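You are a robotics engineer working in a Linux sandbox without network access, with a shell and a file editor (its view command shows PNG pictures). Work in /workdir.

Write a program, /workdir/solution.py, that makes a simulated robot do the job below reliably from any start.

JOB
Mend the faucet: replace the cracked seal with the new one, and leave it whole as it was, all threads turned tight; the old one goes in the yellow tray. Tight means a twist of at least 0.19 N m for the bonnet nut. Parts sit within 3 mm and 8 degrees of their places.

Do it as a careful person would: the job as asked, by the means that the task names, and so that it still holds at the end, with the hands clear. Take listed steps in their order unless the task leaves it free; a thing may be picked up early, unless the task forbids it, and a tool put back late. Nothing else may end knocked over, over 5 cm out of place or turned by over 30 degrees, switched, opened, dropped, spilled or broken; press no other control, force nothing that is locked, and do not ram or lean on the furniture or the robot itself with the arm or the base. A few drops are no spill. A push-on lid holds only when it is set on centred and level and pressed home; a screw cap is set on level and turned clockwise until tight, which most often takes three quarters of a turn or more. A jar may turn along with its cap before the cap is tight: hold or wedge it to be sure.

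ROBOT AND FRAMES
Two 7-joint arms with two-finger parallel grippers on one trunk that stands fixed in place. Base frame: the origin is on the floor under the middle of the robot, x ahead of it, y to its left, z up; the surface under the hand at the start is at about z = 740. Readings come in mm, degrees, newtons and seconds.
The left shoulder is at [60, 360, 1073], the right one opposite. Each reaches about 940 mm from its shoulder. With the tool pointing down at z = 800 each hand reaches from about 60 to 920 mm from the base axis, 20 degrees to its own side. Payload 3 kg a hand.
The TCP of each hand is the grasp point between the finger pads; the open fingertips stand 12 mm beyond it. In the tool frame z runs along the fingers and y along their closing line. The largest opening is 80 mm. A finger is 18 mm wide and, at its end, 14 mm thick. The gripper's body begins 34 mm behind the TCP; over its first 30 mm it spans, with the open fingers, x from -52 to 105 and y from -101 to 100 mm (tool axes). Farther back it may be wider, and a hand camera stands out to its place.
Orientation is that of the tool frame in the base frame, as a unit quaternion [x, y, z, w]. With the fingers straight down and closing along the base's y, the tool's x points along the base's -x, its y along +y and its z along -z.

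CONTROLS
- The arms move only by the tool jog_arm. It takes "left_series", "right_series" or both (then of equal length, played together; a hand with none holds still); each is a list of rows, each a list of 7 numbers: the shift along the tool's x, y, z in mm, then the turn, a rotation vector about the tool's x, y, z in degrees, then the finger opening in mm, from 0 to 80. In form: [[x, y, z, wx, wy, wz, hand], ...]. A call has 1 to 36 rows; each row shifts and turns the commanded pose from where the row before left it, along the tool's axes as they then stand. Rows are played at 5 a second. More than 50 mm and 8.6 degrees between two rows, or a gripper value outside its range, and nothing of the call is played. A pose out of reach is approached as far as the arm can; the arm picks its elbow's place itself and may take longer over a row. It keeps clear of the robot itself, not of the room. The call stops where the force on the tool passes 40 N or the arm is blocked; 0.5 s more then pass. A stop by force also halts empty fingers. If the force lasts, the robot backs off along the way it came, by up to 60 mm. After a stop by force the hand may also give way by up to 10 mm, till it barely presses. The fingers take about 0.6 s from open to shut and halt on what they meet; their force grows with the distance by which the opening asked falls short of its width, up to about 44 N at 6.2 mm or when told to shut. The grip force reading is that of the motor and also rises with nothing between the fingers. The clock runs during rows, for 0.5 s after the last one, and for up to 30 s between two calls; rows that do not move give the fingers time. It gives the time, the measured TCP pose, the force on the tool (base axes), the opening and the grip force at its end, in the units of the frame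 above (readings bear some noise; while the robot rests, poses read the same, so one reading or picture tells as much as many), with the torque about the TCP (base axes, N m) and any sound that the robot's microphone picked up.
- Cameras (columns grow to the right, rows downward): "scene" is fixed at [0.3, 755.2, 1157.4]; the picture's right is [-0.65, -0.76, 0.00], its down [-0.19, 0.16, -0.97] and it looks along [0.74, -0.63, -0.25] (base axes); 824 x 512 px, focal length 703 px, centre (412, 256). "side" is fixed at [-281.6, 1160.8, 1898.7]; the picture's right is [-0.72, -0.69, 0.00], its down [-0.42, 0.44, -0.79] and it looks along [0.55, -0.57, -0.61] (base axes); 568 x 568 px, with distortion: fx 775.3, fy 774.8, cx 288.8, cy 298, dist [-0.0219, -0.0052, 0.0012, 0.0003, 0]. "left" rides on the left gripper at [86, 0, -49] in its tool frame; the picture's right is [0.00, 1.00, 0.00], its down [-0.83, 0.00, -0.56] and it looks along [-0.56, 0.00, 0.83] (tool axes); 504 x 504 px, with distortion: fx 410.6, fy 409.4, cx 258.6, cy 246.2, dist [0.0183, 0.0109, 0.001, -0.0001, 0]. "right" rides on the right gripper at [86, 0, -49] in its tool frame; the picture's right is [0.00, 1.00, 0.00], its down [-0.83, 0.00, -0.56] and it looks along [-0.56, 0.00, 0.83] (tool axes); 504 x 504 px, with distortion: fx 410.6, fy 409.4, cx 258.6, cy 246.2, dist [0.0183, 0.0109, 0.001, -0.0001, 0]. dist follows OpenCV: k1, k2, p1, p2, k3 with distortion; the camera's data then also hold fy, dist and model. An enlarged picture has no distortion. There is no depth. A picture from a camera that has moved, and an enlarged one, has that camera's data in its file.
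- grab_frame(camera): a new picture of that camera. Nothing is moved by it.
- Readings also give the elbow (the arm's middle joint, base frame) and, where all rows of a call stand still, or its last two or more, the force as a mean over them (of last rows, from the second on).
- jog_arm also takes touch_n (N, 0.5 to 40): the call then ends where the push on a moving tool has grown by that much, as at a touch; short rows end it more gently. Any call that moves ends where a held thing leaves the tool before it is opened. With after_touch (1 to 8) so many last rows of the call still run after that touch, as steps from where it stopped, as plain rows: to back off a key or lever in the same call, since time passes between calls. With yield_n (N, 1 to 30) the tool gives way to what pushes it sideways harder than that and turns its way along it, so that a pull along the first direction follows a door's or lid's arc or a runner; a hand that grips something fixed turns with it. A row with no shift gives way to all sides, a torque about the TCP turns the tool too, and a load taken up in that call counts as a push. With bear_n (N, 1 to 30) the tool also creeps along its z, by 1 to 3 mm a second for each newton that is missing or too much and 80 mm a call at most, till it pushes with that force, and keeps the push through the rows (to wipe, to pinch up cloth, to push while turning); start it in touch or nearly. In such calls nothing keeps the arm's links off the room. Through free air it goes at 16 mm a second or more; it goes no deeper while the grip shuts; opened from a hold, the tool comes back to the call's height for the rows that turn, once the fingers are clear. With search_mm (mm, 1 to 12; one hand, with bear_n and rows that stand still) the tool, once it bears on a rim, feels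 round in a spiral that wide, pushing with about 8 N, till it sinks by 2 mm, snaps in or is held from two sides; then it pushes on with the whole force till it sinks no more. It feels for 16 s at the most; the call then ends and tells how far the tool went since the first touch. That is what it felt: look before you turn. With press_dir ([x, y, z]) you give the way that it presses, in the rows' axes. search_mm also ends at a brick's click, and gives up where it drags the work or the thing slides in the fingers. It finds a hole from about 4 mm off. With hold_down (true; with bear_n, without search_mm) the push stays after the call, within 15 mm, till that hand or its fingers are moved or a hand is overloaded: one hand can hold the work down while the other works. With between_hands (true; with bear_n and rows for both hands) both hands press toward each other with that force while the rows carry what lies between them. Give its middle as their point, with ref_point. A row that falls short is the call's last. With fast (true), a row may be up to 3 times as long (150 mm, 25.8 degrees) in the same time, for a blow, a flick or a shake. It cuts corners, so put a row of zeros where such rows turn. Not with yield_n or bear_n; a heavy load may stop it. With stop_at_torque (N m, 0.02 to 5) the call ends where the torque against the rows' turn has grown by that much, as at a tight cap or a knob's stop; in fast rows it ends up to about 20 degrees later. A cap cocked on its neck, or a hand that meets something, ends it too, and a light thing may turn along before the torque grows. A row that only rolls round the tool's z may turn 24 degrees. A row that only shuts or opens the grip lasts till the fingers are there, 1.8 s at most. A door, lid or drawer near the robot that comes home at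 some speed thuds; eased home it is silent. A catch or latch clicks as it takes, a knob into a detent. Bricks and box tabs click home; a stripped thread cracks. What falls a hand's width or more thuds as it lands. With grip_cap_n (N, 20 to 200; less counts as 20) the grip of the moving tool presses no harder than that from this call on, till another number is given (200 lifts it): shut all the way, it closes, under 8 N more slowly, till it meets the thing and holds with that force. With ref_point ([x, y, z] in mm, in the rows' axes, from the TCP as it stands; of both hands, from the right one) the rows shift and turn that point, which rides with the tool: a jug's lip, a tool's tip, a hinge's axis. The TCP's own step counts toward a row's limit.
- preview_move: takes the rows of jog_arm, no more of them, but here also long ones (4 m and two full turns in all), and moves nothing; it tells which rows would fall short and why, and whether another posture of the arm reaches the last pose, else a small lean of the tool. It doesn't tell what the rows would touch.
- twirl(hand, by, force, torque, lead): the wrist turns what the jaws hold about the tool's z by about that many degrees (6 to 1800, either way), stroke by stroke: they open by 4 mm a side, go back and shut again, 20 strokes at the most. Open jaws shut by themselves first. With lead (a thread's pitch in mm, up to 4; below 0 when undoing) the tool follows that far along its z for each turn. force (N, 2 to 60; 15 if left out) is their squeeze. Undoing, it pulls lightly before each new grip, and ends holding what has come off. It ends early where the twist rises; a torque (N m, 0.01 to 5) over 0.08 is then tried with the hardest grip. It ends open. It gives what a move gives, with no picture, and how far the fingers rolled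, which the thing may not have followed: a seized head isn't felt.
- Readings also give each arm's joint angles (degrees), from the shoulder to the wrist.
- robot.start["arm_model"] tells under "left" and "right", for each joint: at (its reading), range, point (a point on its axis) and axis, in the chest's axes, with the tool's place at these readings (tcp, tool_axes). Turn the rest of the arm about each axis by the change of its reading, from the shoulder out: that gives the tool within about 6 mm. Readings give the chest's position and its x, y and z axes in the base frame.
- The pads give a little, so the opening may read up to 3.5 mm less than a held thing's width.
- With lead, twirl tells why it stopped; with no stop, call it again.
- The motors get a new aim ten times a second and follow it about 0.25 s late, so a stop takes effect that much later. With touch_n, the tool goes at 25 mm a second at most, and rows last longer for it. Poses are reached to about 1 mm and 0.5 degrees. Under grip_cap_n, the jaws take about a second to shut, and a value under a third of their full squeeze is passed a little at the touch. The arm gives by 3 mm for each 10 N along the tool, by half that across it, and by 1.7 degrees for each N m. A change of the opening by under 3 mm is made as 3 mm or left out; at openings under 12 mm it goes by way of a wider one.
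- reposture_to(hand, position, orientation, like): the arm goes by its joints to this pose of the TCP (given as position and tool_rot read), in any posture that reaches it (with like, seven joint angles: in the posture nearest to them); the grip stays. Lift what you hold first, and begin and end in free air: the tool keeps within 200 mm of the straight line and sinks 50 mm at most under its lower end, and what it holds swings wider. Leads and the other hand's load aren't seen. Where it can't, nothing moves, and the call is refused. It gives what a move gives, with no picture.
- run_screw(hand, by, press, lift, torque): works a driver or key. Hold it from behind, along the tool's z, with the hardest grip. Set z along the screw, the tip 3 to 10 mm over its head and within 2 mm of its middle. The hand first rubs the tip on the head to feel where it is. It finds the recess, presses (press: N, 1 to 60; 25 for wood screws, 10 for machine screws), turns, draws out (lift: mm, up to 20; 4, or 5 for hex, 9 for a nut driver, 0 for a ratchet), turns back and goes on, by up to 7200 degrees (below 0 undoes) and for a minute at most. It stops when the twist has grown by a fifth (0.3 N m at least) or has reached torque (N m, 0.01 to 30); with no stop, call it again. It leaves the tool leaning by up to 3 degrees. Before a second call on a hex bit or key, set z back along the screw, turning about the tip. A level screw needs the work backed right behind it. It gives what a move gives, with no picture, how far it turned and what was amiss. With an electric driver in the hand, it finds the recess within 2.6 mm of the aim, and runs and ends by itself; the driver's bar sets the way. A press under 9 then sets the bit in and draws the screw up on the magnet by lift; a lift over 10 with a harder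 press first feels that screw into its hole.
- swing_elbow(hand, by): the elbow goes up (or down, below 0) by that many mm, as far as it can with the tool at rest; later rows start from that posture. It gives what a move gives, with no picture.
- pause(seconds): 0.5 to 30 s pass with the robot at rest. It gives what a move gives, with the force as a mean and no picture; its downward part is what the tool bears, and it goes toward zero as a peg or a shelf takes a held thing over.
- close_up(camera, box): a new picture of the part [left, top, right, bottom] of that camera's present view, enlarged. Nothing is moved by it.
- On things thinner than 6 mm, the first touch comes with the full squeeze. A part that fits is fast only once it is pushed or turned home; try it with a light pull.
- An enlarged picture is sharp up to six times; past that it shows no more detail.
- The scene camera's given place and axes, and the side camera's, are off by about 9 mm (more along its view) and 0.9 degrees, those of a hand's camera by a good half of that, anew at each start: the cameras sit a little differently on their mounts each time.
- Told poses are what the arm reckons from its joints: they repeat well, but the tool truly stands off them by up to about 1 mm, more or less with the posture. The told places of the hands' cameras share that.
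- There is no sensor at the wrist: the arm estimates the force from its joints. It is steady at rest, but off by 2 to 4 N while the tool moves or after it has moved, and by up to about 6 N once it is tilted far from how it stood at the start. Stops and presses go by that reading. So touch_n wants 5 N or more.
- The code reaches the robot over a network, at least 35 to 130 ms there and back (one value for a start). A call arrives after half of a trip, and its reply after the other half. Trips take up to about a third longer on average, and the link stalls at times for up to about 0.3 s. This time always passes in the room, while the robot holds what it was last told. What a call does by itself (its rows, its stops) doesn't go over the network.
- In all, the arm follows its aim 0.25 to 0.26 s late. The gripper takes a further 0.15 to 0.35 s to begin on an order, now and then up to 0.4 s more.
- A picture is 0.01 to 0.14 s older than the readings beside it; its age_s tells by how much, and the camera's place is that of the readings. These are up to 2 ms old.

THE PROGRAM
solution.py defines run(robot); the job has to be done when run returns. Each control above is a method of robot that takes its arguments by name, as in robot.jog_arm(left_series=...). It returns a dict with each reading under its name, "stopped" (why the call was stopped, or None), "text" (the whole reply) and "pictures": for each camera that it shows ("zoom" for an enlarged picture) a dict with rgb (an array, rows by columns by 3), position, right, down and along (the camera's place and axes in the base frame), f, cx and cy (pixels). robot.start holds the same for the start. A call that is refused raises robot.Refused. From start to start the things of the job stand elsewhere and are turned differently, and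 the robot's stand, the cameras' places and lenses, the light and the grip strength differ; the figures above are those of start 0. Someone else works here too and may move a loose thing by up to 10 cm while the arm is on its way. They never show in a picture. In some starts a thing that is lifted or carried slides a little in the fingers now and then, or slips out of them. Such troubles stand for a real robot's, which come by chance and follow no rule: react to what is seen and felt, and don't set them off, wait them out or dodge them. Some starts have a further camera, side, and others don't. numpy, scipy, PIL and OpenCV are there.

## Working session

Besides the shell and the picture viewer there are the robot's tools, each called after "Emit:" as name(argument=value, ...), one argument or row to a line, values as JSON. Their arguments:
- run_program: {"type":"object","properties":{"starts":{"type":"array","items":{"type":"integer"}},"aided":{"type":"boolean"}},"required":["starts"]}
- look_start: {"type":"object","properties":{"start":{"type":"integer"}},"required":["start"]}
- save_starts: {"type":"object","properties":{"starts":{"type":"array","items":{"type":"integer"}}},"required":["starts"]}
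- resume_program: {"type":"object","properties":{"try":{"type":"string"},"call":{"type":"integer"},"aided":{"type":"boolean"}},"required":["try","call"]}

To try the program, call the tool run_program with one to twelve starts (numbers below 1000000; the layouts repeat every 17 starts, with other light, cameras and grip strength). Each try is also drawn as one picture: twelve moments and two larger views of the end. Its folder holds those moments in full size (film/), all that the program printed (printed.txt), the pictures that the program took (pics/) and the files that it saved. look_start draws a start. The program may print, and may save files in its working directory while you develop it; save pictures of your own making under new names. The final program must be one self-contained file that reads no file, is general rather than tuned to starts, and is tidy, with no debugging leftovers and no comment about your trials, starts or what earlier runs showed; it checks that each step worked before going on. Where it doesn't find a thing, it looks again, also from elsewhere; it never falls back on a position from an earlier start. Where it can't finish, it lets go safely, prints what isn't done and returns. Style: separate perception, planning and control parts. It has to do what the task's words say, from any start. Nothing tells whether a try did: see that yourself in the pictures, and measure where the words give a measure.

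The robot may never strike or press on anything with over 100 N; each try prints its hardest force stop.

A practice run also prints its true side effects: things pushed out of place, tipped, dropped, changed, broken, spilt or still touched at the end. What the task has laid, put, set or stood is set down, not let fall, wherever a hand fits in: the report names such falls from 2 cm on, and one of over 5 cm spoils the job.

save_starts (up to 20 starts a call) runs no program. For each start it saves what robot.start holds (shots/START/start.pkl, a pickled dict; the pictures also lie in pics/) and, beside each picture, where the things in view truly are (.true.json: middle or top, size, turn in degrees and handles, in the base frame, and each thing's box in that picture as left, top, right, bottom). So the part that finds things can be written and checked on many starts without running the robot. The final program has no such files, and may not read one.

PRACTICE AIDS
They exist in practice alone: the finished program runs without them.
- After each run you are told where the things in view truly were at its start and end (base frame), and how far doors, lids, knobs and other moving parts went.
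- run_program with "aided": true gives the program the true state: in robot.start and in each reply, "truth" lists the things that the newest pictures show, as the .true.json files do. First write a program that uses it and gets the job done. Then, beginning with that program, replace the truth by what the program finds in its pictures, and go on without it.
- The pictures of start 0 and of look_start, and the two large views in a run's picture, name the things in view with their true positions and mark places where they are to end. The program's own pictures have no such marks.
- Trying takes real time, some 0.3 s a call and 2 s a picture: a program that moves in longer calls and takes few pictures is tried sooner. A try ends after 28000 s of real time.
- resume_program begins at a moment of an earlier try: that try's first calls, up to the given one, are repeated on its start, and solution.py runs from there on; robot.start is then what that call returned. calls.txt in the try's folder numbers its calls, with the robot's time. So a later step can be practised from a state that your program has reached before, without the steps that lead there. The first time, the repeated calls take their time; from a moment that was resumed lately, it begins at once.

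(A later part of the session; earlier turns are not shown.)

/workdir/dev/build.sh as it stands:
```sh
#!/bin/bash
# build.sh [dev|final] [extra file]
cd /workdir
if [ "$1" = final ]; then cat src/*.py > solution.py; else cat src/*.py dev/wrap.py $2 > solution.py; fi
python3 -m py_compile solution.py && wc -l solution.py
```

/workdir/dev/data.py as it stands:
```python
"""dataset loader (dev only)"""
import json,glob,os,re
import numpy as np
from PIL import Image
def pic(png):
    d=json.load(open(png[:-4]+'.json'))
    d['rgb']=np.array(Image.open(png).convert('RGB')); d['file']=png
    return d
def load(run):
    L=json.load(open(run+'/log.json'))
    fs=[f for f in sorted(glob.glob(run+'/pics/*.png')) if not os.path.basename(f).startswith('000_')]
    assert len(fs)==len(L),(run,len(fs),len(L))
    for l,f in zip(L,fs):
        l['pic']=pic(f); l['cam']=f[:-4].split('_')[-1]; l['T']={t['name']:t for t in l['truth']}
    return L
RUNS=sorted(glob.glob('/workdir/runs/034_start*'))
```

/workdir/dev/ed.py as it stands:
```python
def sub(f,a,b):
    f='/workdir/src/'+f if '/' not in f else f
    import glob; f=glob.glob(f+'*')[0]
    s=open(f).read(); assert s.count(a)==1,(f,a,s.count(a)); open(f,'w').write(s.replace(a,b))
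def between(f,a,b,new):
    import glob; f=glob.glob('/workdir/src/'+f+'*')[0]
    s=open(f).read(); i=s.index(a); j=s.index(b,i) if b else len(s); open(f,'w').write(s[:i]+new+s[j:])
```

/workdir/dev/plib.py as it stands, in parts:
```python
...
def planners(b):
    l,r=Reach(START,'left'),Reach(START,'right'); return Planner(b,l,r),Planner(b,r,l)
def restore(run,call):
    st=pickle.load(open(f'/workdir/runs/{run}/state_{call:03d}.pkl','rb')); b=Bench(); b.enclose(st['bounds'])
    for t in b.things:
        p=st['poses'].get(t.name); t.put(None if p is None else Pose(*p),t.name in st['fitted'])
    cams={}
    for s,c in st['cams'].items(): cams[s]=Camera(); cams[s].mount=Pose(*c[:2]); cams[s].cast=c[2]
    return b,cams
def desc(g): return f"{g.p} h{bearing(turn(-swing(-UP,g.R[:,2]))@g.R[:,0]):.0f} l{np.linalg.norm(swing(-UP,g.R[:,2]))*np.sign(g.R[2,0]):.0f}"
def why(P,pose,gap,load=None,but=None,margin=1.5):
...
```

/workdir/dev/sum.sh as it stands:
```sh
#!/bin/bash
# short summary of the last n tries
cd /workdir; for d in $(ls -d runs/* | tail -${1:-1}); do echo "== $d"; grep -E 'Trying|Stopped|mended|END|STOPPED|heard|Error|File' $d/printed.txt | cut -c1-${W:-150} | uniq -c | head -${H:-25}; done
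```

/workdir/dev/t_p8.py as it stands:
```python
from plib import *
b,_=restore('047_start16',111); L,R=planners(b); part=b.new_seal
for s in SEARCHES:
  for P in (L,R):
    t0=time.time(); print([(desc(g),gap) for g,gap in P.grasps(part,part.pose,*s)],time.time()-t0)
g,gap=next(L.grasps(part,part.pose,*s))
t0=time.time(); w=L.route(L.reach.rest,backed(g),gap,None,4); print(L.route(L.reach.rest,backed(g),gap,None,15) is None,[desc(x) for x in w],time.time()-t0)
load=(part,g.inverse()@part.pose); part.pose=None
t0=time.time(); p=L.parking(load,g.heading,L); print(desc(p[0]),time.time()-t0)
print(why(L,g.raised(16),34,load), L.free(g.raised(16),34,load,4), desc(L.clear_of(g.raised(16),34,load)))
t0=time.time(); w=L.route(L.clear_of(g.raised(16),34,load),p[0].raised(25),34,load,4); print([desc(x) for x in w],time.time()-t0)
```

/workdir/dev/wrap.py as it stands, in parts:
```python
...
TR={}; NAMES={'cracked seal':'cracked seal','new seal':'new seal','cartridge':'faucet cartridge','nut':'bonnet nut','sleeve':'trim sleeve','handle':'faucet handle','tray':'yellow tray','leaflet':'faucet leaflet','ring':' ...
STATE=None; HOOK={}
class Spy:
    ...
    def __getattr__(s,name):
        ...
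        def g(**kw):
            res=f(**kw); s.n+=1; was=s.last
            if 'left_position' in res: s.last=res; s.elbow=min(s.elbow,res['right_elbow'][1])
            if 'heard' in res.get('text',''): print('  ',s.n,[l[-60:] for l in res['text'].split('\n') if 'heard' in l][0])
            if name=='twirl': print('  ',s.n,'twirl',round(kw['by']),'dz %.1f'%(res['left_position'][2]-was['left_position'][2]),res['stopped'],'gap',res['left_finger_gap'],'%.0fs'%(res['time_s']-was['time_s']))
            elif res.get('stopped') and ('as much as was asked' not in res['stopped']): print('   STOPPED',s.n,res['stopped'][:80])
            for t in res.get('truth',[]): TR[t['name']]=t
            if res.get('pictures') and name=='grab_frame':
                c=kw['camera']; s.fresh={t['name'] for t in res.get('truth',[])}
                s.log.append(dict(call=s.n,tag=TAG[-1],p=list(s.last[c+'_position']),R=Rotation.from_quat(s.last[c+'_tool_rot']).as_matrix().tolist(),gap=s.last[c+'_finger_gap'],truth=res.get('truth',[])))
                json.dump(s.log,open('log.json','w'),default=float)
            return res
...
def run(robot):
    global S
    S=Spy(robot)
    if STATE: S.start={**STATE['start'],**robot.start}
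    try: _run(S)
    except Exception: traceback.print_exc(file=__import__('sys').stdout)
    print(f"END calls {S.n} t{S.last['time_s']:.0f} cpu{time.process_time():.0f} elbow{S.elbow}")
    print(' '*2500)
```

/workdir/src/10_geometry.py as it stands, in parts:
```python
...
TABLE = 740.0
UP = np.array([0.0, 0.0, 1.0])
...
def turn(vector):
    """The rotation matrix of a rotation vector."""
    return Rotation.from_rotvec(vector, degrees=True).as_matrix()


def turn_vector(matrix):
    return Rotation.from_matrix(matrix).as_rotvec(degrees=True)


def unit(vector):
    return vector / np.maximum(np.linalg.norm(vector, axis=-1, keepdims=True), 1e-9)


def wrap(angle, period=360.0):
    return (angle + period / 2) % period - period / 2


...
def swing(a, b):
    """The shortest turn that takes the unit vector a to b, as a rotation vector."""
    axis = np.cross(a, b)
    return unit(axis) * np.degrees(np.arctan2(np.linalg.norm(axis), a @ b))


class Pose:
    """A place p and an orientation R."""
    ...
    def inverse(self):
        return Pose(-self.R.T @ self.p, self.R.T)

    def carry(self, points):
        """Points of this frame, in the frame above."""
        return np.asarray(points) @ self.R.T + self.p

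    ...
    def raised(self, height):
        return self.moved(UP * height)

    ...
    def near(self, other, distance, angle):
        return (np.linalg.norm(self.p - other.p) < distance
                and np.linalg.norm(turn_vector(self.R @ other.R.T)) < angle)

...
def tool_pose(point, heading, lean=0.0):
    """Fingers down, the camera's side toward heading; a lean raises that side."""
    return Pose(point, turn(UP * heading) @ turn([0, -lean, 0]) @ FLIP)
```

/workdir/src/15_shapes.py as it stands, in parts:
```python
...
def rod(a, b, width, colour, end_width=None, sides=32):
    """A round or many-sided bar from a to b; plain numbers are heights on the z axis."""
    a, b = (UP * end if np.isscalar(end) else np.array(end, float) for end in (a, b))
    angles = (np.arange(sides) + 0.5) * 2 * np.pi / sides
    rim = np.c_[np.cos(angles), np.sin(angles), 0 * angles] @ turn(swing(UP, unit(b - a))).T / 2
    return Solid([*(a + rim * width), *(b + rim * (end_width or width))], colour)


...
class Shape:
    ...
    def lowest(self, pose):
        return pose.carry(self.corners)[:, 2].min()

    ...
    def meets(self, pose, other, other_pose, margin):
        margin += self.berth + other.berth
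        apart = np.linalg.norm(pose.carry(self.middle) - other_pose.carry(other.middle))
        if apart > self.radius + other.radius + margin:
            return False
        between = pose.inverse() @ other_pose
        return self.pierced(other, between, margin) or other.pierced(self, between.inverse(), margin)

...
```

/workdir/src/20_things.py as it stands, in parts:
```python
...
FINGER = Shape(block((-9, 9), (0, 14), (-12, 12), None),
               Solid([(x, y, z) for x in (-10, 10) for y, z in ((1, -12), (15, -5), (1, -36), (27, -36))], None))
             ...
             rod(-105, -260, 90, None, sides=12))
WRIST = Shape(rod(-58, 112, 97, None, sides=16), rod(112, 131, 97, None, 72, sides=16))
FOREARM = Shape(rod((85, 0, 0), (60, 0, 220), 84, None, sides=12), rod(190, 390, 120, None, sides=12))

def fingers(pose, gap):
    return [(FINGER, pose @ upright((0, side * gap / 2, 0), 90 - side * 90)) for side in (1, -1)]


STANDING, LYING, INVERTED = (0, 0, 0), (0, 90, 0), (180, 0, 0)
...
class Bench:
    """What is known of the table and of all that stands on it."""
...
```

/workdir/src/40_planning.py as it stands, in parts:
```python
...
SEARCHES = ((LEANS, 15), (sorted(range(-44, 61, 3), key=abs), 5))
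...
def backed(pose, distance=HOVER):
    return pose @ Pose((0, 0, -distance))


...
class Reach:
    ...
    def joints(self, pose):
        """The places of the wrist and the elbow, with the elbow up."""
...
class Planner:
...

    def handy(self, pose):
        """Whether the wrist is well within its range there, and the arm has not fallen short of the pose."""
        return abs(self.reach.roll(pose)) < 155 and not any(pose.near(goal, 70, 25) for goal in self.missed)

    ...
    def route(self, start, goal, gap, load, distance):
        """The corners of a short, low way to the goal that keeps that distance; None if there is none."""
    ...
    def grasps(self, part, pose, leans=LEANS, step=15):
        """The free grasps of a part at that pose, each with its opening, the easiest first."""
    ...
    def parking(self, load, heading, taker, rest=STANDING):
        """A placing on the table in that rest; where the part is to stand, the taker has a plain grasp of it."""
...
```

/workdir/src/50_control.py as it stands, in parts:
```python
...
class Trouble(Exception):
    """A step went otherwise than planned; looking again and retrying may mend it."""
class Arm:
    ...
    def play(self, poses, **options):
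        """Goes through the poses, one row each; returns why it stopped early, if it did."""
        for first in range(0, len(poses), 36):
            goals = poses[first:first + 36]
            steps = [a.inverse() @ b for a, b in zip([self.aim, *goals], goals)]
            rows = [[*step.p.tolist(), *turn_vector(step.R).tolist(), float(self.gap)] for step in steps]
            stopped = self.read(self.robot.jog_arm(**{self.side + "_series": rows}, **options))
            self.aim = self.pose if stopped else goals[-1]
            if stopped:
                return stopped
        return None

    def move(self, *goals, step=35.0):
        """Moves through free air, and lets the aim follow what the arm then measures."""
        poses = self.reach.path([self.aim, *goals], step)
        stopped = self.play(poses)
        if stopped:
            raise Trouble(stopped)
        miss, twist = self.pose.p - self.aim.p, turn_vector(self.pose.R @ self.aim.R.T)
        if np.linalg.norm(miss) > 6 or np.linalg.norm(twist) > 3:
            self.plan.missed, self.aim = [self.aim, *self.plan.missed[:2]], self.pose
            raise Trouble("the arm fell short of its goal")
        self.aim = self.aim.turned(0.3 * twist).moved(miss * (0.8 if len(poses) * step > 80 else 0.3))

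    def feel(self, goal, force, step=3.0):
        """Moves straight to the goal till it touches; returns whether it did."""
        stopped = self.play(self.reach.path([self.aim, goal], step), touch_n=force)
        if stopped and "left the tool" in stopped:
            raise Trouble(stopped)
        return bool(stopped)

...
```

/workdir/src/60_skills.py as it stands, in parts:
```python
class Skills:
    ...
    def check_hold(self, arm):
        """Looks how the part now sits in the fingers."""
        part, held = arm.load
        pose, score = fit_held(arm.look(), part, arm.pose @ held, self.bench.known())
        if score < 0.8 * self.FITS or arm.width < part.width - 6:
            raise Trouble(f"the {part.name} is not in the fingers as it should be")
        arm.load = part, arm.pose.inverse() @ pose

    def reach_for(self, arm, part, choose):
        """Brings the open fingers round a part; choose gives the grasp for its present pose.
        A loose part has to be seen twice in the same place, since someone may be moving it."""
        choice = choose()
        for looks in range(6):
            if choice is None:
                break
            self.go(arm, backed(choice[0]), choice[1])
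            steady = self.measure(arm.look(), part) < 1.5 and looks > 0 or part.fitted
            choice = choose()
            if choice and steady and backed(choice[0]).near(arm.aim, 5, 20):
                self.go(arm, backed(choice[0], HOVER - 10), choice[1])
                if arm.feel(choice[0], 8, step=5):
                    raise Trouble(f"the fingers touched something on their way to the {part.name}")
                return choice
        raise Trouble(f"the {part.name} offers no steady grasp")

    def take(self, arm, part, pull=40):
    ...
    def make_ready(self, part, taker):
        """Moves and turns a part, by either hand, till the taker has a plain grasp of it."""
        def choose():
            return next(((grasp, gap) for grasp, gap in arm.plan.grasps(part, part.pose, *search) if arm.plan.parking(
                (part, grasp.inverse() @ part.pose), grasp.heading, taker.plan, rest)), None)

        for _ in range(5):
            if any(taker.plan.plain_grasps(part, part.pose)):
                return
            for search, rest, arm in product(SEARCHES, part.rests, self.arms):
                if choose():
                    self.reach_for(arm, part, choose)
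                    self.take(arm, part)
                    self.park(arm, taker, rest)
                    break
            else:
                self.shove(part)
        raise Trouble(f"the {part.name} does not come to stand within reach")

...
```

View /workdir/runs/048_start7/film.png

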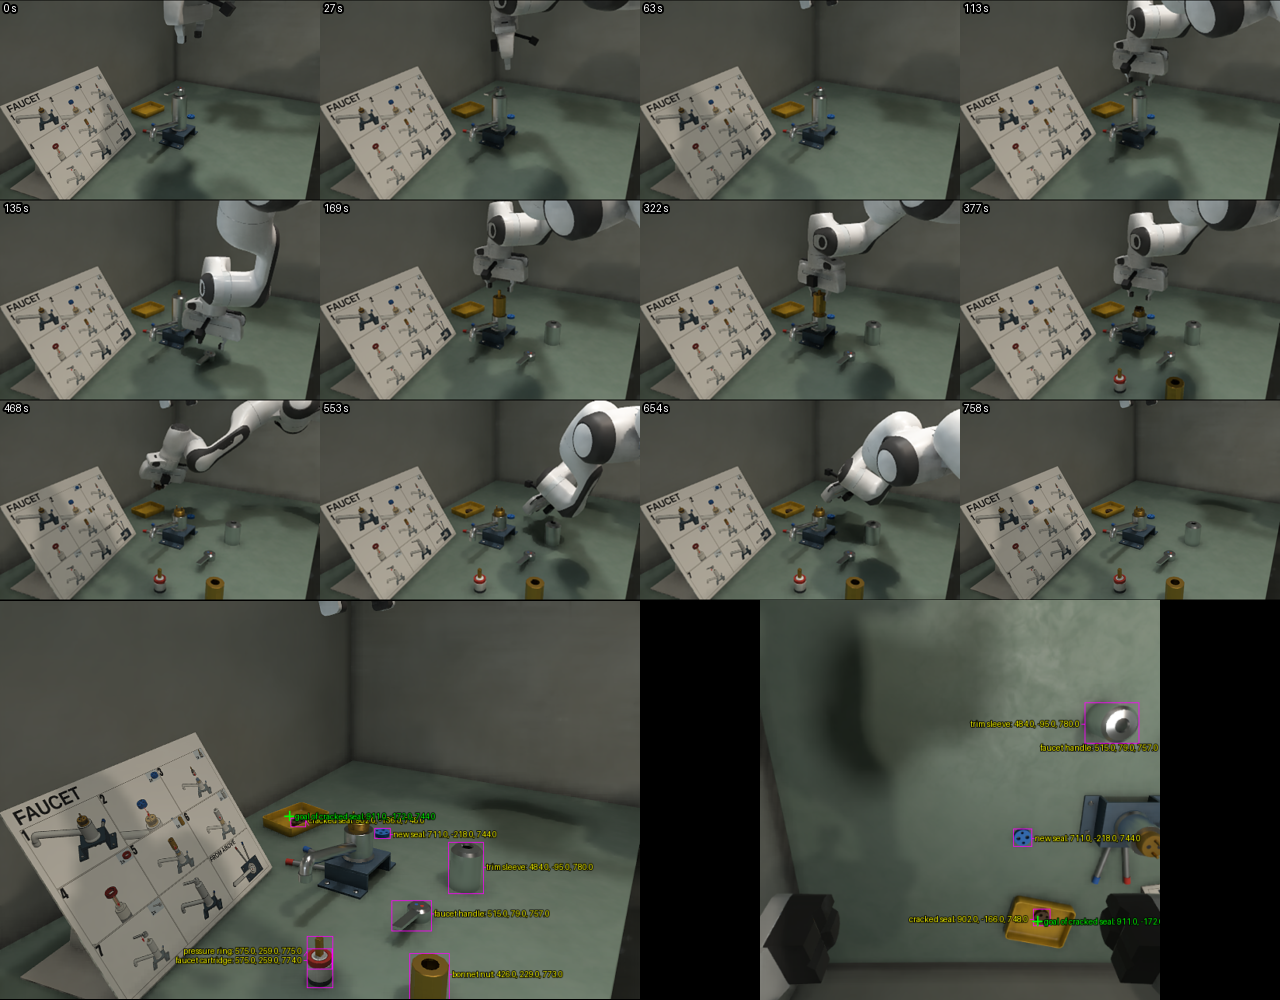

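```bash
cd /workdir/dev; python3 - <<'EOF'
from ed import *
sub('20','rod(112, 131, 97, None, 72, sides=16))','rod(112, 131, 97, None, 72, sides=16), berth=12)')
sub('20','rod(190, 390, 120, None, sides=12))','rod(190, 390, 120, None, sides=12), berth=12)')
sub('60','''            for search, rest, arm in product(SEARCHES, part.rests, self.arms):
''','''            for (search, rest), arm in product([([[0]], STANDING), *product(SEARCHES, part.rests)], self.arms):
''')
sub('60','''                if arm.feel(choice[0], 8, step=5):
                    raise Trouble(f"the fingers touched something on their way to the {part.name}")
                return choice
''','''                if arm.feel(choice[0], 8, step=5):
                    raise Trouble(f"the fingers touched something on their way to the {part.name}")
                arm.check_arrival()
                return choice
''')
sub('60','''        if score < 0.8 * self.FITS or arm.width < part.width - 6:
''','''        touched = all(shape.meets(place, part.shape, pose, 4) for shape, place in fingers(arm.pose, arm.width))
        if score < 0.8 * self.FITS or arm.width < part.width - 6 or not touched:
''')
sub('50','''            self.aim = self.pose if stopped else goals[-1]
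            if stopped:
                return stopped
        return None
''','''            self.aim = self.pose if stopped else goals[-1]
            if stopped:
                if "blocked" in stopped:
                    self.plan.avoid(poses[-1])
                return stopped
        return None

    def check_arrival(self):
        if not self.pose.near(self.aim, 6, 3):
            self.plan.avoid(self.aim)
            self.aim = self.pose
            raise Trouble("the arm fell short of its goal")
''')
sub('50','''        miss, twist = self.pose.p - self.aim.p, turn_vector(self.pose.R @ self.aim.R.T)
        if np.linalg.norm(miss) > 6 or np.linalg.norm(twist) > 3:
            self.plan.missed, self.aim = [self.aim, *self.plan.missed[:2]], self.pose
            raise Trouble("the arm fell short of its goal")
''','''        self.check_arrival()
        miss, twist = self.pose.p - self.aim.p, turn_vector(self.pose.R @ self.aim.R.T)
''')
sub('40','''    def handy(self, pose):''','''    def avoid(self, pose):
        """Notes a pose that the arm did not get to; the last few of these are not chosen again."""
        self.missed = [pose, *self.missed[:2]]

    def handy(self, pose):''')
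EOF
python3 t_p8.py | cut -c1-250 | head -4; python3 - <<'EOF'
from plib import *
b=Bench()
for part in b.parts:
  for h in part.grips:
    pose=Pose((0,0,740)); g=tool_pose(pose.carry(UP*h),17); g=g.raised(max(TABLE + 1.4 - FINGER.lowest(g), 0))
    print(part.name,h,[all(s.meets(p,part.shape,pose.raised(-dz),4) for s,p in fingers(g,part.width)) for dz in (0,4,8,12,16)])
EOF
```

```text
[] 0.1489543914794922
[] 0.0715031623840332
[] 1.5872318744659424
[] 0.7236905097961426
cracked seal 14 [True, True, True, False, False]
new seal 13.5 [True, True, True, False, False]
cartridge 38 [True, True, True, True, True]
cartridge 33 [True, True, True, True, True]
cartridge 20 [True, True, True, True, True]
ring 13.5 [True, True, True, False, False]
nut 59 [True, True, True, True, True]
nut 47 [True, True, True, True, True]
nut 32 [True, True, True, True, True]
nut 18 [True, True, True, True, True]
nut 6 [True, True, True, True, True]
sleeve 75.5 [True, True, True, True, True]
sleeve 62 [True, True, True, True, True]
sleeve 40 [True, True, True, True, True]
sleeve 18 [True, True, True, True, True]
sleeve 5 [True, True, True, True, True]
handle 15 [True, True, True, True, True]
handle 1 [True, True, True, True, True]Traceback (most recent call last):
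  File "/workdir/dev/t_p8.py", line 6, in <module>
    g,gap=next(L.grasps(part,part.pose,*s))
          ~~~~^^^^^^^^^^^^^^^^^^^^^^^^^^^^^
StopIteration
```

```bash
cd /workdir/dev; python3 - <<'EOF'
from ed import *
sub('20','sides=16), berth=12)','sides=16), berth=4)')
sub('20','sides=12), berth=12)','sides=12), berth=15)')
sub('/workdir/dev/wrap.py',"s.elbow=min(s.elbow,res['right_elbow'][1])","s.elbow=min(s.elbow,res['right_elbow'][1]); ARMLOG.append({'call':s.n,**{k:list(res[k]) for k in res if k.endswith(('_position','_tool_rot','_elbow','joint angles')) and k[0] in 'lr'}})")
sub('/workdir/dev/wrap.py',"STATE=None; HOOK={}","STATE=None; HOOK={}; ARMLOG=[]")
sub('/workdir/dev/wrap.py',"    print(f\"END calls","    json.dump(ARMLOG,open('arm.json','w'),default=float)\n    print(f\"END calls")
EOF
python3 t_p8.py | cut -c1-250 | head -4; cd ..; dev/build.sh dev
```

```text
[] 0.15258431434631348
[] 0.07274150848388672
[('[864.2  54.3 756.1] h135 l-26', 56)] 1.5658152103424072
[] 0.7317013740539551
1668 solution.py
```

Emit:
run_program(
  starts=[7,9,12,5,6,15],
  aided=true,
)

```text
start 7: the program ran to its end; ended at 1170 s after 421 calls; force stops 1, the hardest at 40 N; side effects: none; picture: runs/049_start7/film.png
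truly, at the start (base frame, mm): new seal middle [711.0, -218.0, 744.0], turned 99.0 degrees; faucet handle middle [670.0, 7.0, 936.0], turned -90.0 degrees; trim sleeve middle [670.0, -30.0, 879.0], turned -90.0 degrees; scrap top [911.0, -172.0, 744.0], turned -102.0 degrees
truly, at the end (base frame, mm): new seal middle [670.0, -30.0, 860.0], turned 90.0 degrees; faucet handle middle [671.0, 7.0, 936.0], turned -91.0 degrees; trim sleeve middle [670.0, -30.0, 879.0], turned -89.0 degrees; cracked seal middle [902.0, -166.0, 748.0], turned -166.0 degrees; scrap top [910.0, -173.0, 744.0], turned -102.0 degrees

start 9: the program ran to its end; ended at 862 s after 293 calls; force stops 0; side effects: none; picture: runs/049_start9/film.png
truly, at the start (base frame, mm): new seal middle [645.0, -254.0, 744.0], turned 26.0 degrees; faucet handle middle [670.0, 57.0, 936.0], turned -90.0 degrees; trim sleeve middle [670.0, 20.0, 879.0], turned -90.0 degrees; scrap top [866.0, -87.0, 744.0], turned 8.0 degrees; faucet leaflet middle [807.0, 397.0, 873.0], turned -99.0 degrees
truly, at the end (base frame, mm): new seal middle [670.0, 20.0, 860.0], turned 90.0 degrees; faucet handle middle [669.0, 56.0, 936.0], turned -88.0 degrees; trim sleeve middle [670.0, 20.0, 879.0], turned -90.0 degrees; cracked seal middle [839.0, -91.0, 748.0], turned 0.0 degrees; scrap top [865.0, -87.0, 744.0], turned 8.0 degrees

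start 12: the program ran to its end; ended at 772 s after 237 calls; force stops 1, the hardest at 40 N; side effects: none; picture: runs/049_start12/film.png
truly, at the start (base frame, mm): new seal middle [773.0, -176.0, 744.0], turned 89.0 degrees; faucet handle middle [720.0, 57.0, 936.0], turned -90.0 degrees; trim sleeve middle [720.0, 20.0, 879.0], turned -90.0 degrees; scrap top [642.0, -156.0, 744.0], turned 174.0 degrees; yellow tray middle [642.0, -156.0, 752.0], turned 174.0 degrees
truly, at the end (base frame, mm): new seal middle [720.0, 20.0, 860.0], turned 90.0 degrees; faucet handle middle [719.0, 56.0, 936.0], turned -90.0 degrees; trim sleeve middle [720.0, 20.0, 879.0], turned -90.0 degrees; cracked seal middle [641.0, -154.0, 748.0], turned -42.0 degrees; scrap top [642.0, -156.0, 744.0], turned 174.0 degrees

start 5: the program ran to its end; ended at 1199 s after 434 calls; force stops 0; side effects: none; picture: runs/049_start5/film.png
truly, at the start (base frame, mm): new seal middle [526.0, 83.0, 744.0], turned -178.0 degrees; faucet handle middle [670.0, 107.0, 936.0], turned -90.0 degrees; trim sleeve middle [670.0, 70.0, 879.0], turned -90.0 degrees; scrap top [811.0, -125.0, 744.0], turned 96.0 degrees; faucet leaflet middle [819.0, 461.0, 873.0], turned -89.0 degrees
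truly, at the end (base frame, mm): new seal middle [670.0, 70.0, 860.0], turned 90.0 degrees; faucet handle middle [670.0, 106.0, 936.0], turned -90.0 degrees; trim sleeve middle [670.0, 70.0, 879.0], turned -87.0 degrees; cracked seal middle [809.0, -126.0, 748.0], turned 17.0 degrees; scrap top [811.0, -125.0, 744.0], turned 96.0 degrees

start 6: the program ran to its end; ended at 801 s after 242 calls; force stops 0; side effects: none; picture: runs/049_start6/film.png
truly, at the start (base frame, mm): new seal middle [566.0, -104.0, 744.0], turned 167.0 degrees; faucet handle middle [720.0, 157.0, 936.0], turned -90.0 degrees; trim sleeve middle [720.0, 120.0, 879.0], turned -90.0 degrees; scrap top [845.0, -73.0, 744.0], turned -63.0 degrees
truly, at the end (base frame, mm): new seal middle [720.0, 120.0, 860.0], turned 90.0 degrees; faucet cartridge middle [720.0, 120.0, 899.0], turned -87.0 degrees; faucet handle middle [540.0, 160.0, 757.0], turned -90.0 degrees; bonnet nut middle [720.0, 120.0, 876.0], turned -105.0 degrees; trim sleeve middle [358.0, 247.0, 768.0], turned -90.0 degrees; cracked seal middle [836.0, -83.0, 748.0], turned 5.0 degrees; scrap top [844.0, -74.0, 744.0], turned -63.0 degrees

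start 15: the program ran to its end; ended at 847 s after 267 calls; force stops 0; side effects: none; picture: runs/049_start15/film.png
truly, at the start (base frame, mm): new seal middle [583.0, 227.0, 744.0], turned -148.0 degrees; faucet handle middle [670.0, 157.0, 936.0], turned -90.0 degrees; trim sleeve middle [670.0, 120.0, 879.0], turned -90.0 degrees; scrap top [849.0, -57.0, 744.0], turned -87.0 degrees
truly, at the end (base frame, mm): new seal middle [670.0, 119.0, 860.0], turned -90.0 degrees; faucet handle middle [671.0, 156.0, 936.0], turned -90.0 degrees; trim sleeve middle [670.0, 120.0, 879.0], turned -89.0 degrees; cracked seal middle [833.0, -59.0, 748.0], turned -159.0 degrees; scrap top [848.0, -57.0, 744.0], turned -87.0 degrees
```

```bash
cd /workdir; W=130 dev/sum.sh 6 | grep -v -E 'heard: (pop|snap)|held thing left the tool; the commanded pose ?i?$'; grep -A60 "STEP put_on sleeve" runs/049_start6/printed.txt | cut -c1-170 | head -40
```

```text
== runs/049_start12
      1    STOPPED 127 stopped in row 9 (right hand): the force on the tool passed its limit at 40 N (t
      1 The faucet is mended.
      1 END calls 237 t772 cpu130 elbow-477.0
== runs/049_start15
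      1 Trying again: the new seal is not where it should be
      1 The faucet is mended.
      1 END calls 267 t847 cpu169 elbow-369.2
== runs/049_start5
      1    101 heard: thud
      1 Trying again: stopped in row 11 (left hand): the held thing left the tool; the commanded pose is now the measured one
      1 Trying again: there is no place for the cracked seal
      1 Trying again: stopped in row 19 (right hand): the held thing left the tool; the commanded pose is now the measured one
      2 Trying again: the new seal does not go in
      1 Trying again: the new seal does not go in
      1 The faucet is mended.
      1 END calls 434 t1199 cpu301 elbow-367.1
== runs/049_start6
      1 Trying again: stopped in row 4 (left hand): the held thing left the tool; the commanded pose is now the measured one
      8 Trying again: the left hand has no free way to its goal
      1 Stopped: the left hand has no free way to its goal. Not done: put on the sleeve, put on the handle, see that the cracked seal is s
      1 END calls 242 t801 cpu176 elbow-359.0
== runs/049_start7
      1 Trying again: stopped in row 10 (left hand): the held thing left the tool; the commanded pose is now the measured one
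      3 Trying again: the cartridge does not go in
      1    STOPPED 361 stopped in row 1 (left hand): the force on the tool passed its limit at 40 N (th
      1 The faucet is mended.
      1 END calls 421 t1170 cpu234 elbow-372.2
== runs/049_start9
      1 Trying again: the new seal is not in the fingers as it should be
      1 The faucet is mended.
      1 END calls 293 t862 cpu179 elbow-377.2
STEP put_on sleeve c221 t731 cpu124
  223 trk sleeve s0.60 (420.8 250.3 739.9) h95 t0.1 E(-0.3 0.3 0.1)
  225 trk sleeve s0.59 (421.0 250.0 740.3) h96 t0.1 E(-0.1 0.1 0.4)
  227 feel l (-0.6 0.2 35.4)>(-0.7 -0.0 0.1) h90 l0 w78.2
  229 feel l (-0.9 -0.1 -16.6)>(-0.6 0.2 0.1) h90 l0 w54.9
  230 held sleeve s0.71 (419.6 250.3 756.7) h95 t0.3 E(-0.6 0.4 -0.2) mv(-1.4 -0.1 0.4)
   STOPPED 231 stopped in row 4 (left hand): the held thing left the tool; the commanded pose i
Trying again: stopped in row 4 (left hand): the held thing left the tool; the commanded pose is now the measured one
  237 id sleeve s0.65 (398.2 246.4 767.2) h-132 t88.4 E(0.1 -0.6 0.3) 4s
  241 id sleeve s0.65 (398.6 246.2 768.1) h107 t89.5 E(0.5 -0.7 0.4) 7s
Trying again: the left hand has no free way to its goal
Trying again: the left hand has no free way to its goal
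Trying again: the left hand has no free way to its goal
Trying again: the left hand has no free way to its goal
Trying again: the left hand has no free way to its goal
Trying again: the left hand has no free way to its goal
Trying again: the left hand has no free way to its goal
Trying again: the left hand has no free way to its goal
Stopped: the left hand has no free way to its goal. Not done: put on the sleeve, put on the handle, see that the cracked seal is still in the tray.
END calls 242 t801 cpu176 elbow-359.0
                                                                                                                                                                          
```

```bash
cd /workdir/dev; cat > /tmp/t.py <<'EOF'
from plib import *
b,_=restore('049_start6',221); L,R=planners(b); part=b.sleeve
for t in b.things:
    if t.pose is not None: print(t.name,t.pose.p,round(t.pose.heading),end='; ')
A=json.load(open('/workdir/runs/049_start6/arm.json')); log=json.load(open('/workdir/runs/049_start6/log.json'))
tr=[t for t in log[-1]['truth'] if 'sleeve' in t['name']][0]; print(tr)
a=[x for x in A if x['call']<=241][-1]; now=Pose(a['left_position'],Rotation.from_quat(a['left_tool_rot']).as_matrix()); print(desc(now))
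part.pose=Pose((398.6,246.2,768.1),turn(swing(UP,unit(np.array([358-398.6,247-246.2,0])))))
for P in (L,R):
  for g,gap in P.grasps(part,part.pose):
    p=P.parking((part,g.inverse()@part.pose),g.heading,L)
    if p:
        print(desc(g),gap,[why(P,backed(g,k),gap) for k in (0,20,45,70,115)],[why(P,backed(g).raised(k),gap) for k in (20,45,75,110)], np.linalg.norm(P.reach.joints(backed(g))[0]-P.reach.shoulder),P.route(now,backed(g),80,None,4) is not None)
EOF
python3 - < /tmp/t.py 2>&1 | head -20; cd ..; grep -B8 -A6 "STOPPED 127" runs/049_start12/printed.txt | cut -c1-250
```

```text
faucet [718.8 119.1 740. ] 90; tray [845.  -75.4 740.3] -63; leaflet [908.  447.6 740.5] 0; cracked seal [836.1 -82.7 744.2] -175; new seal [719.2 119.3 855.2] -90; cartridge [719.4 119.7 864.4] 92; ring [719.2 119.1 895.8] 90; nut [719.5 119.7 843.8] 89; sleeve [420.8 250.2 740.1] 96; handle [539.6 124.5 739.9] 90; {'name': 'trim sleeve', 'centre': [358.0, 247.0, 768.0], 'size': [56.0, 56.0, 81.0], 'yaw': -90.0, 'tilt': 90, 'foot_top_z': [735.0, 801.0]}
[353.2 276.2 913.9] h99 l5
[323.1 247.7 768.1] h179 l-30 78 ['ok', 'ok', 'ok', '. ', '. '] ['. ', '. ', '. ', '. '] 235.7293796395244 False
[336.6 247.4 768.1] h179 l-30 78 ['ok', 'ok', 'ok', '. ', '. '] ['ok', '. ', '. ', '. '] 247.62481735448222 False
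[323.1 247.7 768.1] h-1 l35 78 ['ok', 'ok', 'ok', 'ok', 'ok'] ['ok', 'ok', 'ok', 'ok'] 551.1370350537882 True
[323.1 247.7 768.1] h-1 l45 78 ['ok', 'ok', 'ok', 'ok', 'ok'] ['ok', 'ok', 'ok', 'ok'] 554.1642490217762 True
[323.1 247.7 768.1] h179 l-30 78 ['ok', 'ok', 'ok', 'ok', 'ok'] ['ok', 'ok', 'ok', 'ok'] 551.0055074640029 True
[323.1 247.7 768.1] h-1 l52 78 ['ok', 'ok', 'ok', 'ok', 'ok'] ['ok', 'ok', 'ok', 'ok'] 558.1683523380849 True
[323.1 247.7 768.1] h-1 l60 78 ['ok', 'ok', 'ok', 'ok', 'ok'] ['ok', 'ok', 'ok', 'ok'] 564.5419883649599 True
[336.6 247.4 768.1] h-1 l35 78 ['ok', 'ok', 'ok', 'ok', 'ok'] ['ok', 'ok', 'ok', 'ok'] 553.7957891050313 True
[336.6 247.4 768.1] h-1 l45 78 ['ok', 'ok', 'ok', 'ok', 'ok'] ['ok', 'ok', 'ok', 'ok'] 556.2533982162529 True
[336.6 247.4 768.1] h179 l-30 78 ['ok', 'ok', 'ok', 'ok', 'ok'] ['ok', 'ok', 'ok', 'ok'] 553.976426836942 True
[336.6 247.4 768.1] h-1 l52 78 ['ok', 'ok', 'ok', 'ok', 'ok'] ['ok', 'ok', 'ok', 'ok'] 559.8780655457216 True
[336.6 247.4 768.1] h-1 l60 78 ['ok', 'ok', 'ok', 'ok', 'ok'] ['ok', 'ok', 'ok', 'ok'] 565.8295890184972 True
  112 trk cracked seal s0.67 (641.8 -153.6 744.3) h139 t0.0 E(0.8 0.4 0.9)
STEP put_on new seal c112 t406 cpu92
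  115 trk new seal s0.80 (771.8 -176.4 739.8) h89 t0.0 E(-1.2 -0.4 0.4)
  117 trk new seal s0.79 (772.0 -176.6 739.9) h89 t0.0 E(-1.0 -0.6 0.5)
  119 feel r (0.3 0.3 35.4)>(0.1 0.0 -0.1) h90 l0 w56.0
  121 feel r (0.1 0.0 -16.2)>(-0.2 0.2 -0.3) h90 l0 w33.2
  122 held new seal s0.88 (771.2 -177.8 755.2) h89 t0.4 E(-0.8 -1.8 -0.2) mv(-0.4 -1.4 -0.5)
  125 held new seal s0.89 (449.7 -170.5 765.5) h37 t0.1 E(-2.2 -1.5 -0.9) mv(0.3 -0.0 -0.4)
   STOPPED 127 stopped in row 9 (right hand): the force on the tool passed its limit at 40 N (t
  127 feel r (0.4 -0.6 15.1)>(0.3 -0.1 3.1) h405 l1 w33.0 touch
  131 trk new seal s0.76 (450.7 -169.0 740.1) h37 t0.1 E(-1.3 0.0 0.7)
  134 trk new seal s0.83 (452.7 -168.3 740.0) h37 t0.1 E(0.7 0.7 0.6)
  136 trk new seal s0.82 (452.8 -168.2 740.2) h37 t0.0 E(0.8 0.8 0.8)
  138 feel l (-0.6 0.1 34.5)>(0.1 0.2 -0.2) h37 l0 w55.7
  140 feel l (-0.3 -0.3 -16.3)>(-0.3 -0.1 0.0) h37 l0 w33.0
```

```bash
cd /workdir; awk '/STEP put_on new seal/,/STEP put_on ring/' runs/049_start7/printed.txt | cut -c1-150 | grep -v -E ' trk | id '
```

```text
STEP put_on new seal c132 t498 cpu102
  139 feel r (-0.2 -0.4 35.5)>(-0.7 -0.2 -0.5) h90 l0 w55.9
  141 feel r (-0.7 -0.2 -16.3)>(-0.4 -0.0 -0.3) h90 l0 w33.0
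  142 held new seal s0.89 (710.2 -218.2 755.1) h99 t0.4 E(0.2 -1.2 -0.3) mv(-1.1 -1.1 -1.0)
  144 held new seal s0.91 (573.7 -220.2 764.7) h99 t0.3 E(-0.3 -0.2 -0.7) mv(-0.2 0.3 -0.0)
  146 feel r (0.7 0.4 15.1)>(0.5 0.4 3.9) h90 l0 w33.0 touch
  157 feel l (-0.1 0.5 35.8)>(-0.1 0.2 -0.5) h99 l0 w55.6
  159 feel l (-0.1 0.1 -16.2)>(0.1 -0.4 0.8) h99 l0 w33.0
  160 held new seal s0.87 (577.5 -220.3 755.9) h99 t0.6 E(0.5 -0.3 -0.5) mv(0.8 -1.2 -1.5)
  162 held new seal s0.87 (670.1 -30.4 884.1) h90 t0.3 E(0.1 -1.4 -1.3) mv(-0.4 -0.5 -0.2)
  165 feel l (-0.3 0.0 24.0)>(-0.3 0.0 1.4) h90 l1 w33.8
  170 stk new seal s0.91 (670.5 -30.0 855.3) h90 t0.2 E(0.5 0.1 -0.1) off(0.3 -0.0 -0.7)
STEP put_on cartridge c170 t570 cpu117
  176 feel l (-0.1 0.5 35.0)>(0.4 0.3 0.6) h90 l0 w55.9
   STOPPED 178 stopped in row 10 (left hand): the held thing left the tool; the commanded pose 
  179 feel l (-0.1 -0.3 15.9)>(0.1 -0.4 15.1) h90 l0 w9.0 touch
Trying again: stopped in row 10 (left hand): the held thing left the tool; the commanded pose is now the measured one
  194 feel l (-0.4 0.4 35.3)>(-0.3 0.8 -0.1) h-2 l0 w56.9
  196 feel l (-0.3 0.9 -16.0)>(-0.2 0.4 0.4) h-2 l0 w33.8
  197 held cartridge s0.75 (576.3 259.9 757.5) h-2 t1.1 E(0.9 -0.3 1.0) mv(0.5 1.3 1.4)
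  199 held cartridge s0.81 (671.0 -29.1 886.2) h89 t0.6 E(-0.2 2.2 0.7) mv(0.7 0.8 0.1)
  202 feel l (-0.4 -0.0 16.0)>(0.2 -0.3 11.2) h91 l1 w33.8 touch
  205 held cartridge s0.79 (671.2 -29.5 884.7) h90 t0.0 E(-1.8 0.5 1.2) mv(0.6 0.3 0.4)
  208 feel l (-0.2 0.3 15.9)>(-0.5 -0.2 10.9) h181 l1 w33.8 touch
  211 held cartridge s0.80 (670.5 -29.4 884.8) h90 t0.1 E(0.5 1.6 1.3) mv(-0.1 1.1 -0.4)
  214 feel l (0.3 0.3 16.2)>(0.2 -0.2 11.0) h91 l1 w33.8 touch
  217 held cartridge s0.80 (671.1 -29.9 884.8) h90 t0.3 E(-1.1 1.0 1.3) mv(1.4 0.4 0.8)
  220 feel l (0.4 0.7 17.0)>(0.3 -0.3 11.7) h180 l1 w33.8 touch
Trying again: the cartridge does not go in
  223 held cartridge s0.79 (670.7 -29.7 880.7) h-180 t0.2 E(-1.4 1.2 1.2) mv(-0.4 -0.2 -0.4)
  224 feel l (-0.1 0.5 164.7)>(0.2 0.5 156.4) h180 l1 w33.8 touch
  231 stk cartridge s0.82 (671.7 -29.8 871.0) h86 t0.4 E(-0.5 0.1 0.5) off(0.4 -1.2 6.0)
  231 stk cartridge s0.73 (671.7 -29.8 871.1) h88 t0.2 E(-0.4 0.1 0.6) off(0.5 -1.3 6.1)
  233 stk cartridge s0.77 (671.9 -29.9 870.9) h86 t0.7 E(-0.3 -0.3 0.4) off(0.3 -1.4 5.9)
  235 feel l (-0.3 -0.1 34.9)>(0.3 -0.4 0.2) h86 l0 w56.9
  237 feel l (0.1 -0.1 -15.8)>(-0.2 -0.1 0.1) h86 l0 w33.8
  238 held cartridge s0.80 (671.6 -30.2 886.9) h86 t0.2 E(-0.4 0.7 0.4) mv(0.3 -0.5 0.1)
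  240 held cartridge s0.81 (670.5 -29.9 884.9) h90 t0.1 E(0.6 1.1 0.4) mv(0.2 0.2 -0.3)
  243 feel l (-0.5 -0.3 16.5)>(0.1 -0.2 13.1) h89 l0 w33.4 touch
  246 held cartridge s0.76 (670.6 -29.6 881.8) h92 t1.4 E(0.4 0.7 0.3) mv(0.4 0.2 -2.5)
  249 feel l (-0.2 -0.0 15.8)>(0.2 -0.5 10.5) h177 l1 w33.4 touch
  252 held cartridge s0.73 (669.9 -29.0 884.6) h90 t0.9 E(-0.1 0.5 0.1) mv(-0.7 1.0 -0.8)
  255 feel l (-0.3 -0.0 16.4)>(-0.1 -0.3 9.5) h86 l2 w33.4 touch
  258 held cartridge s0.77 (670.9 -28.6 885.7) h91 t0.5 E(-0.4 0.3 0.2) mv(0.8 1.1 0.8)
  261 feel l (-0.2 0.4 16.1)>(0.4 0.3 10.3) h175 l2 w33.4 touch
Trying again: the cartridge does not go in
  264 held cartridge s0.76 (671.5 -30.3 881.0) h-179 t0.4 E(-0.3 0.5 0.5) mv(-0.3 -0.2 -0.1)
  266 feel l (-0.2 -0.0 59.9)>(-0.4 -0.2 29.5) h175 l2 w33.4 touch
  281 feel l (0.4 -0.0 35.3)>(0.2 0.3 -0.2) h4 l0 w56.9
  283 feel l (0.1 0.4 -16.2)>(0.7 -0.4 -0.2) h4 l0 w33.8
  284 held cartridge s0.75 (574.6 259.5 756.2) h4 t0.2 E(-0.4 0.3 0.7) mv(0.1 0.8 0.5)
  286 held cartridge s0.81 (671.0 -30.5 884.7) h90 t0.7 E(-0.4 0.3 0.2) mv(0.7 0.2 -0.7)
  289 feel l (0.3 -0.4 15.8)>(0.9 -0.3 10.0) h89 l0 w33.4 touch
  292 held cartridge s0.69 (669.7 -29.2 883.3) h90 t3.5 E(0.8 0.8 0.8) tilt0 mv(-0.4 0.6 -1.5)
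  295 feel l (-0.1 0.1 15.9)>(0.3 0.1 10.7) h179 l4 w33.4 touch
  298 held cartridge s0.74 (669.8 -29.1 884.3) h90 t1.4 E(-0.1 -1.0 -0.2) mv(-0.1 1.1 -0.4)
  301 feel l (0.5 0.0 16.6)>(1.0 0.0 10.2) h89 l5 w33.4 touch
  304 held cartridge s0.76 (670.3 -29.5 885.2) h91 t0.7 E(-0.1 0.4 0.7) tilt3 mv(0.3 0.1 0.4)
  307 feel l (0.5 -0.0 15.5)>(0.4 -0.2 10.5) h178 l4 w33.4 touch
Trying again: the cartridge does not go in
  310 held cartridge s0.77 (671.4 -30.5 881.3) h-179 t0.2 E(0.4 0.3 -0.2) mv(0.3 0.3 -0.2)
  312 feel l (0.0 0.4 58.4)>(0.7 -0.7 28.3) h178 l5 w33.4 touch
  327 feel l (-0.1 -0.2 34.8)>(0.1 0.5 0.2) h11 l0 w56.9
  329 feel l (0.1 0.6 -15.9)>(-0.6 -0.1 -0.3) h11 l0 w33.8
  330 held cartridge s0.75 (575.3 260.5 755.9) h10 t0.6 E(0.6 0.5 0.4) mv(0.6 0.8 0.5)
  332 held cartridge s0.80 (670.8 -30.7 885.4) h89 t0.2 E(0.6 1.4 0.9) mv(0.7 0.0 0.4)
  335 feel l (0.4 -0.1 15.4)>(-0.3 0.7 9.9) h91 l1 w33.8 touch
  338 held cartridge s0.79 (671.4 -30.4 885.5) h90 t0.2 E(-0.7 0.5 1.0) mv(0.8 0.6 0.5)
  341 feel l (0.3 0.0 16.4)>(0.5 0.3 11.3) h180 l1 w33.8 touch
  344 held cartridge s0.79 (669.9 -29.9 884.1) h89 t0.2 E(-0.1 1.0 0.6) mv(-0.5 0.7 -0.6)
  347 feel l (-0.1 0.2 16.6)>(-0.3 -0.3 4.7) h91 l1 w33.8 touch
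  352 stk cartridge s0.84 (670.1 -29.8 864.4) h88 t0.2 E(0.1 0.0 -0.1) off(0.4 0.3 -0.6)
STEP put_on ring c352 t926 cpu216
```

```bash
cd /workdir; awk '/STEP put_on new seal/,/STEP put_on cart/' runs/049_start5/printed.txt | cut -c1-130 | grep -v -E ' id ' | tail -52 | head -30; echo; grep -B3 "not in the fingers" runs/049_start9/printed.txt | cut -c1-150;  grep -B5 "no place" runs/049_start5/printed.txt | cut -c1-150; for r in runs/04[89]*; do echo $r $(awk '/STEP put_on new seal/,/STEP put_on cart/' $r/printed.txt | grep -E 'feel l \(.* (2[0-9])\.[0-9]\)>' | sed 's/.*>(.* \(.*\)) h.*/\1/' | head -5) '|' $(awk '/STEP put_on cart/,/STEP put_on ring/' $r/printed.txt | grep -E 'feel l \(\S+ \S+ 1[0-9]\.[0-9]\)>' | sed 's/.*>(.* \(.*\)) h.*/\1/'| head -5) '|' $(awk '/STEP put_on handle/,/STEP discard/' $r/printed.txt | grep -E 'feel l \(\S+ \S+ [12][0-9]\.[0-9]\)>' | sed 's/.*>(.* \(.*\)) h.*/\1/'| head -5); done
```

```text
  204 feel l (0.3 -0.2 24.3)>(0.2 -1.0 12.8) h90 l7 w29.6 touch
Trying again: the new seal does not go in
  207 held new seal s0.75 (670.1 68.9 879.2) h-90 t1.0 E(0.1 -9.0 -7.2) tilt4 mv(0.1 -1.1 -0.8)
  209 feel l (-0.4 -0.1 39.9)>(0.6 0.3 3.1) h90 l8 w28.8 touch
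  220 trk new seal s0.74 (418.3 394.7 740.2) h-89 t0.1 E(0.3 0.7 0.8)
  222 trk new seal s0.74 (418.3 394.6 739.9) h-89 t0.1 E(0.3 0.7 0.5)
  224 feel l (0.1 0.4 34.9)>(-0.3 0.0 0.1) h91 l0 w56.0
  226 feel l (-0.1 0.2 -16.2)>(-0.2 0.3 -0.0) h91 l0 w33.2
  227 held new seal s0.87 (418.5 393.3 756.2) h-89 t0.7 E(0.5 -0.7 -0.2) mv(0.1 -1.6 0.4)
  229 held new seal s0.88 (669.4 70.5 884.8) h-90 t0.6 E(0.4 -1.5 -1.6) mv(-0.1 0.3 -0.7)
  232 feel l (0.2 0.4 24.1)>(0.2 0.8 17.2) h90 l1 w33.2 touch
  235 held new seal s0.87 (670.4 69.1 885.4) h-90 t3.6 E(0.4 -1.6 -1.0) mv(-0.2 -0.6 1.6)
  238 feel l (-0.2 -0.5 24.0)>(0.1 -1.0 12.9) h90 l4 w33.6 touch
  241 held new seal s0.87 (670.8 71.4 885.2) h-89 t6.4 E(-0.3 -0.1 -0.2) mv(0.7 1.1 1.5)
  244 feel l (0.2 0.3 24.1)>(0.3 -0.3 17.8) h89 l11 w33.6 touch
  247 held new seal s0.87 (669.1 70.4 884.0) h-90 t0.7 E(0.0 0.4 -0.4) mv(-0.6 -0.2 -0.1)
  250 feel l (0.3 -0.3 24.0)>(0.4 0.3 18.6) h89 l11 w33.6 touch
Trying again: the new seal does not go in
  253 held new seal s0.87 (669.8 68.4 879.3) h-90 t0.7 E(-0.3 0.4 -0.1) mv(-0.0 -0.0 -0.2)
  255 feel l (-0.4 -0.2 33.7)>(-0.0 0.6 2.2) h89 l11 w33.2 touch
  266 trk new seal s0.75 (418.3 385.2 740.0) h-90 t0.1 E(0.3 0.2 0.6)
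  268 trk new seal s0.74 (418.2 385.1 740.1) h-90 t0.2 E(0.2 0.1 0.7)
  270 feel l (1.2 -0.3 35.1)>(0.9 -0.1 0.3) h90 l0 w56.0
   STOPPED 271 stopped in row 2 (left hand): the held thing left the tool; the commanded pose i
  273 feel l (0.1 0.1 -16.0)>(-0.1 0.0 -0.2) h90 l0 w29.6
  274 held new seal s0.72 (418.9 377.8 751.3) h-90 t3.0 E(-0.1 -5.9 -4.1) tilt0 mv(1.0 -7.2 -4.8)
  276 held new seal s0.81 (670.5 68.0 883.2) h-90 t1.3 E(0.5 -7.9 -6.2) mv(-0.3 -2.2 -1.2)
  279 feel l (-0.1 -0.7 23.8)>(-0.4 -0.2 13.2) h90 l4 w29.6 touch
  282 held new seal s0.80 (670.8 69.9 883.3) h-90 t0.8 E(0.8 -8.1 -7.1) tilt4 mv(0.4 -0.4 -0.2)
  285 feel l (0.7 -0.2 24.0)>(0.3 0.3 13.2) h90 l5 w29.6 touch

  168 held new seal s0.38 (669.5 16.3 882.7) h92 t4.9 E(-0.1 -5.6 -5.7) tilt11 mv(-0.1 -2.7 -1.5)
  171 feel l (-0.0 0.1 24.1)>(0.8 0.2 9.7) h88 l5 w33.4 touch
  174 held new seal s0.34 (668.8 19.5 886.0) h86 t2.4 E(0.7 -4.6 -7.4) tilt36 mv(-0.1 1.1 1.5)
Trying again: the new seal is not in the fingers as it should be
  124 trk tray s0.75 (811.2 -126.3 740.0) h-84 t0.2 E(0.3 -1.3 -0.0)
  126 held cracked seal s0.81 (810.7 -125.6 768.8) h23 t0.8 E(2.6 0.4 -1.6) mv(-0.5 -0.2 -0.9)
  128 held cracked seal s0.84 (812.2 -126.3 769.9) h42 t0.9 E(2.1 1.6 -1.5) mv(0.3 0.6 -0.1)
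  130 held cracked seal s0.80 (810.5 -126.0 770.0) h23 t0.8 E(2.4 0.0 -1.4) mv(-1.0 -0.5 0.4)
  132 held cracked seal s0.80 (797.8 -128.5 769.5) h23 t0.8 E(2.8 0.5 -1.9) mv(0.6 0.6 0.0)
Trying again: there is no place for the cracked seal
runs/048_start0 14.4 4.5 | 5.9 9.4 3.6 | 3.6
runs/048_start13 2.3 | 4.3 | 3.3
runs/048_start16 2.7 | 4.1 | 4.0
runs/048_start7 8.0 16.0 6.7 13.8 16.4 | |
runs/049_start12 1.8 | 4.4 | 3.7
runs/049_start15 15.1 5.2 | 3.8 | 3.6
runs/049_start5 13.8 12.7 12.6 12.8 17.2 | 4.5 | 3.5
runs/049_start6 2.4 | 10.0 10.5 5.0 |
runs/049_start7 1.4 | 15.1 11.2 10.9 11.0 11.7 | 4.7
runs/049_start9 13.3 9.7 2.8 | 4.1 | 4.3
```

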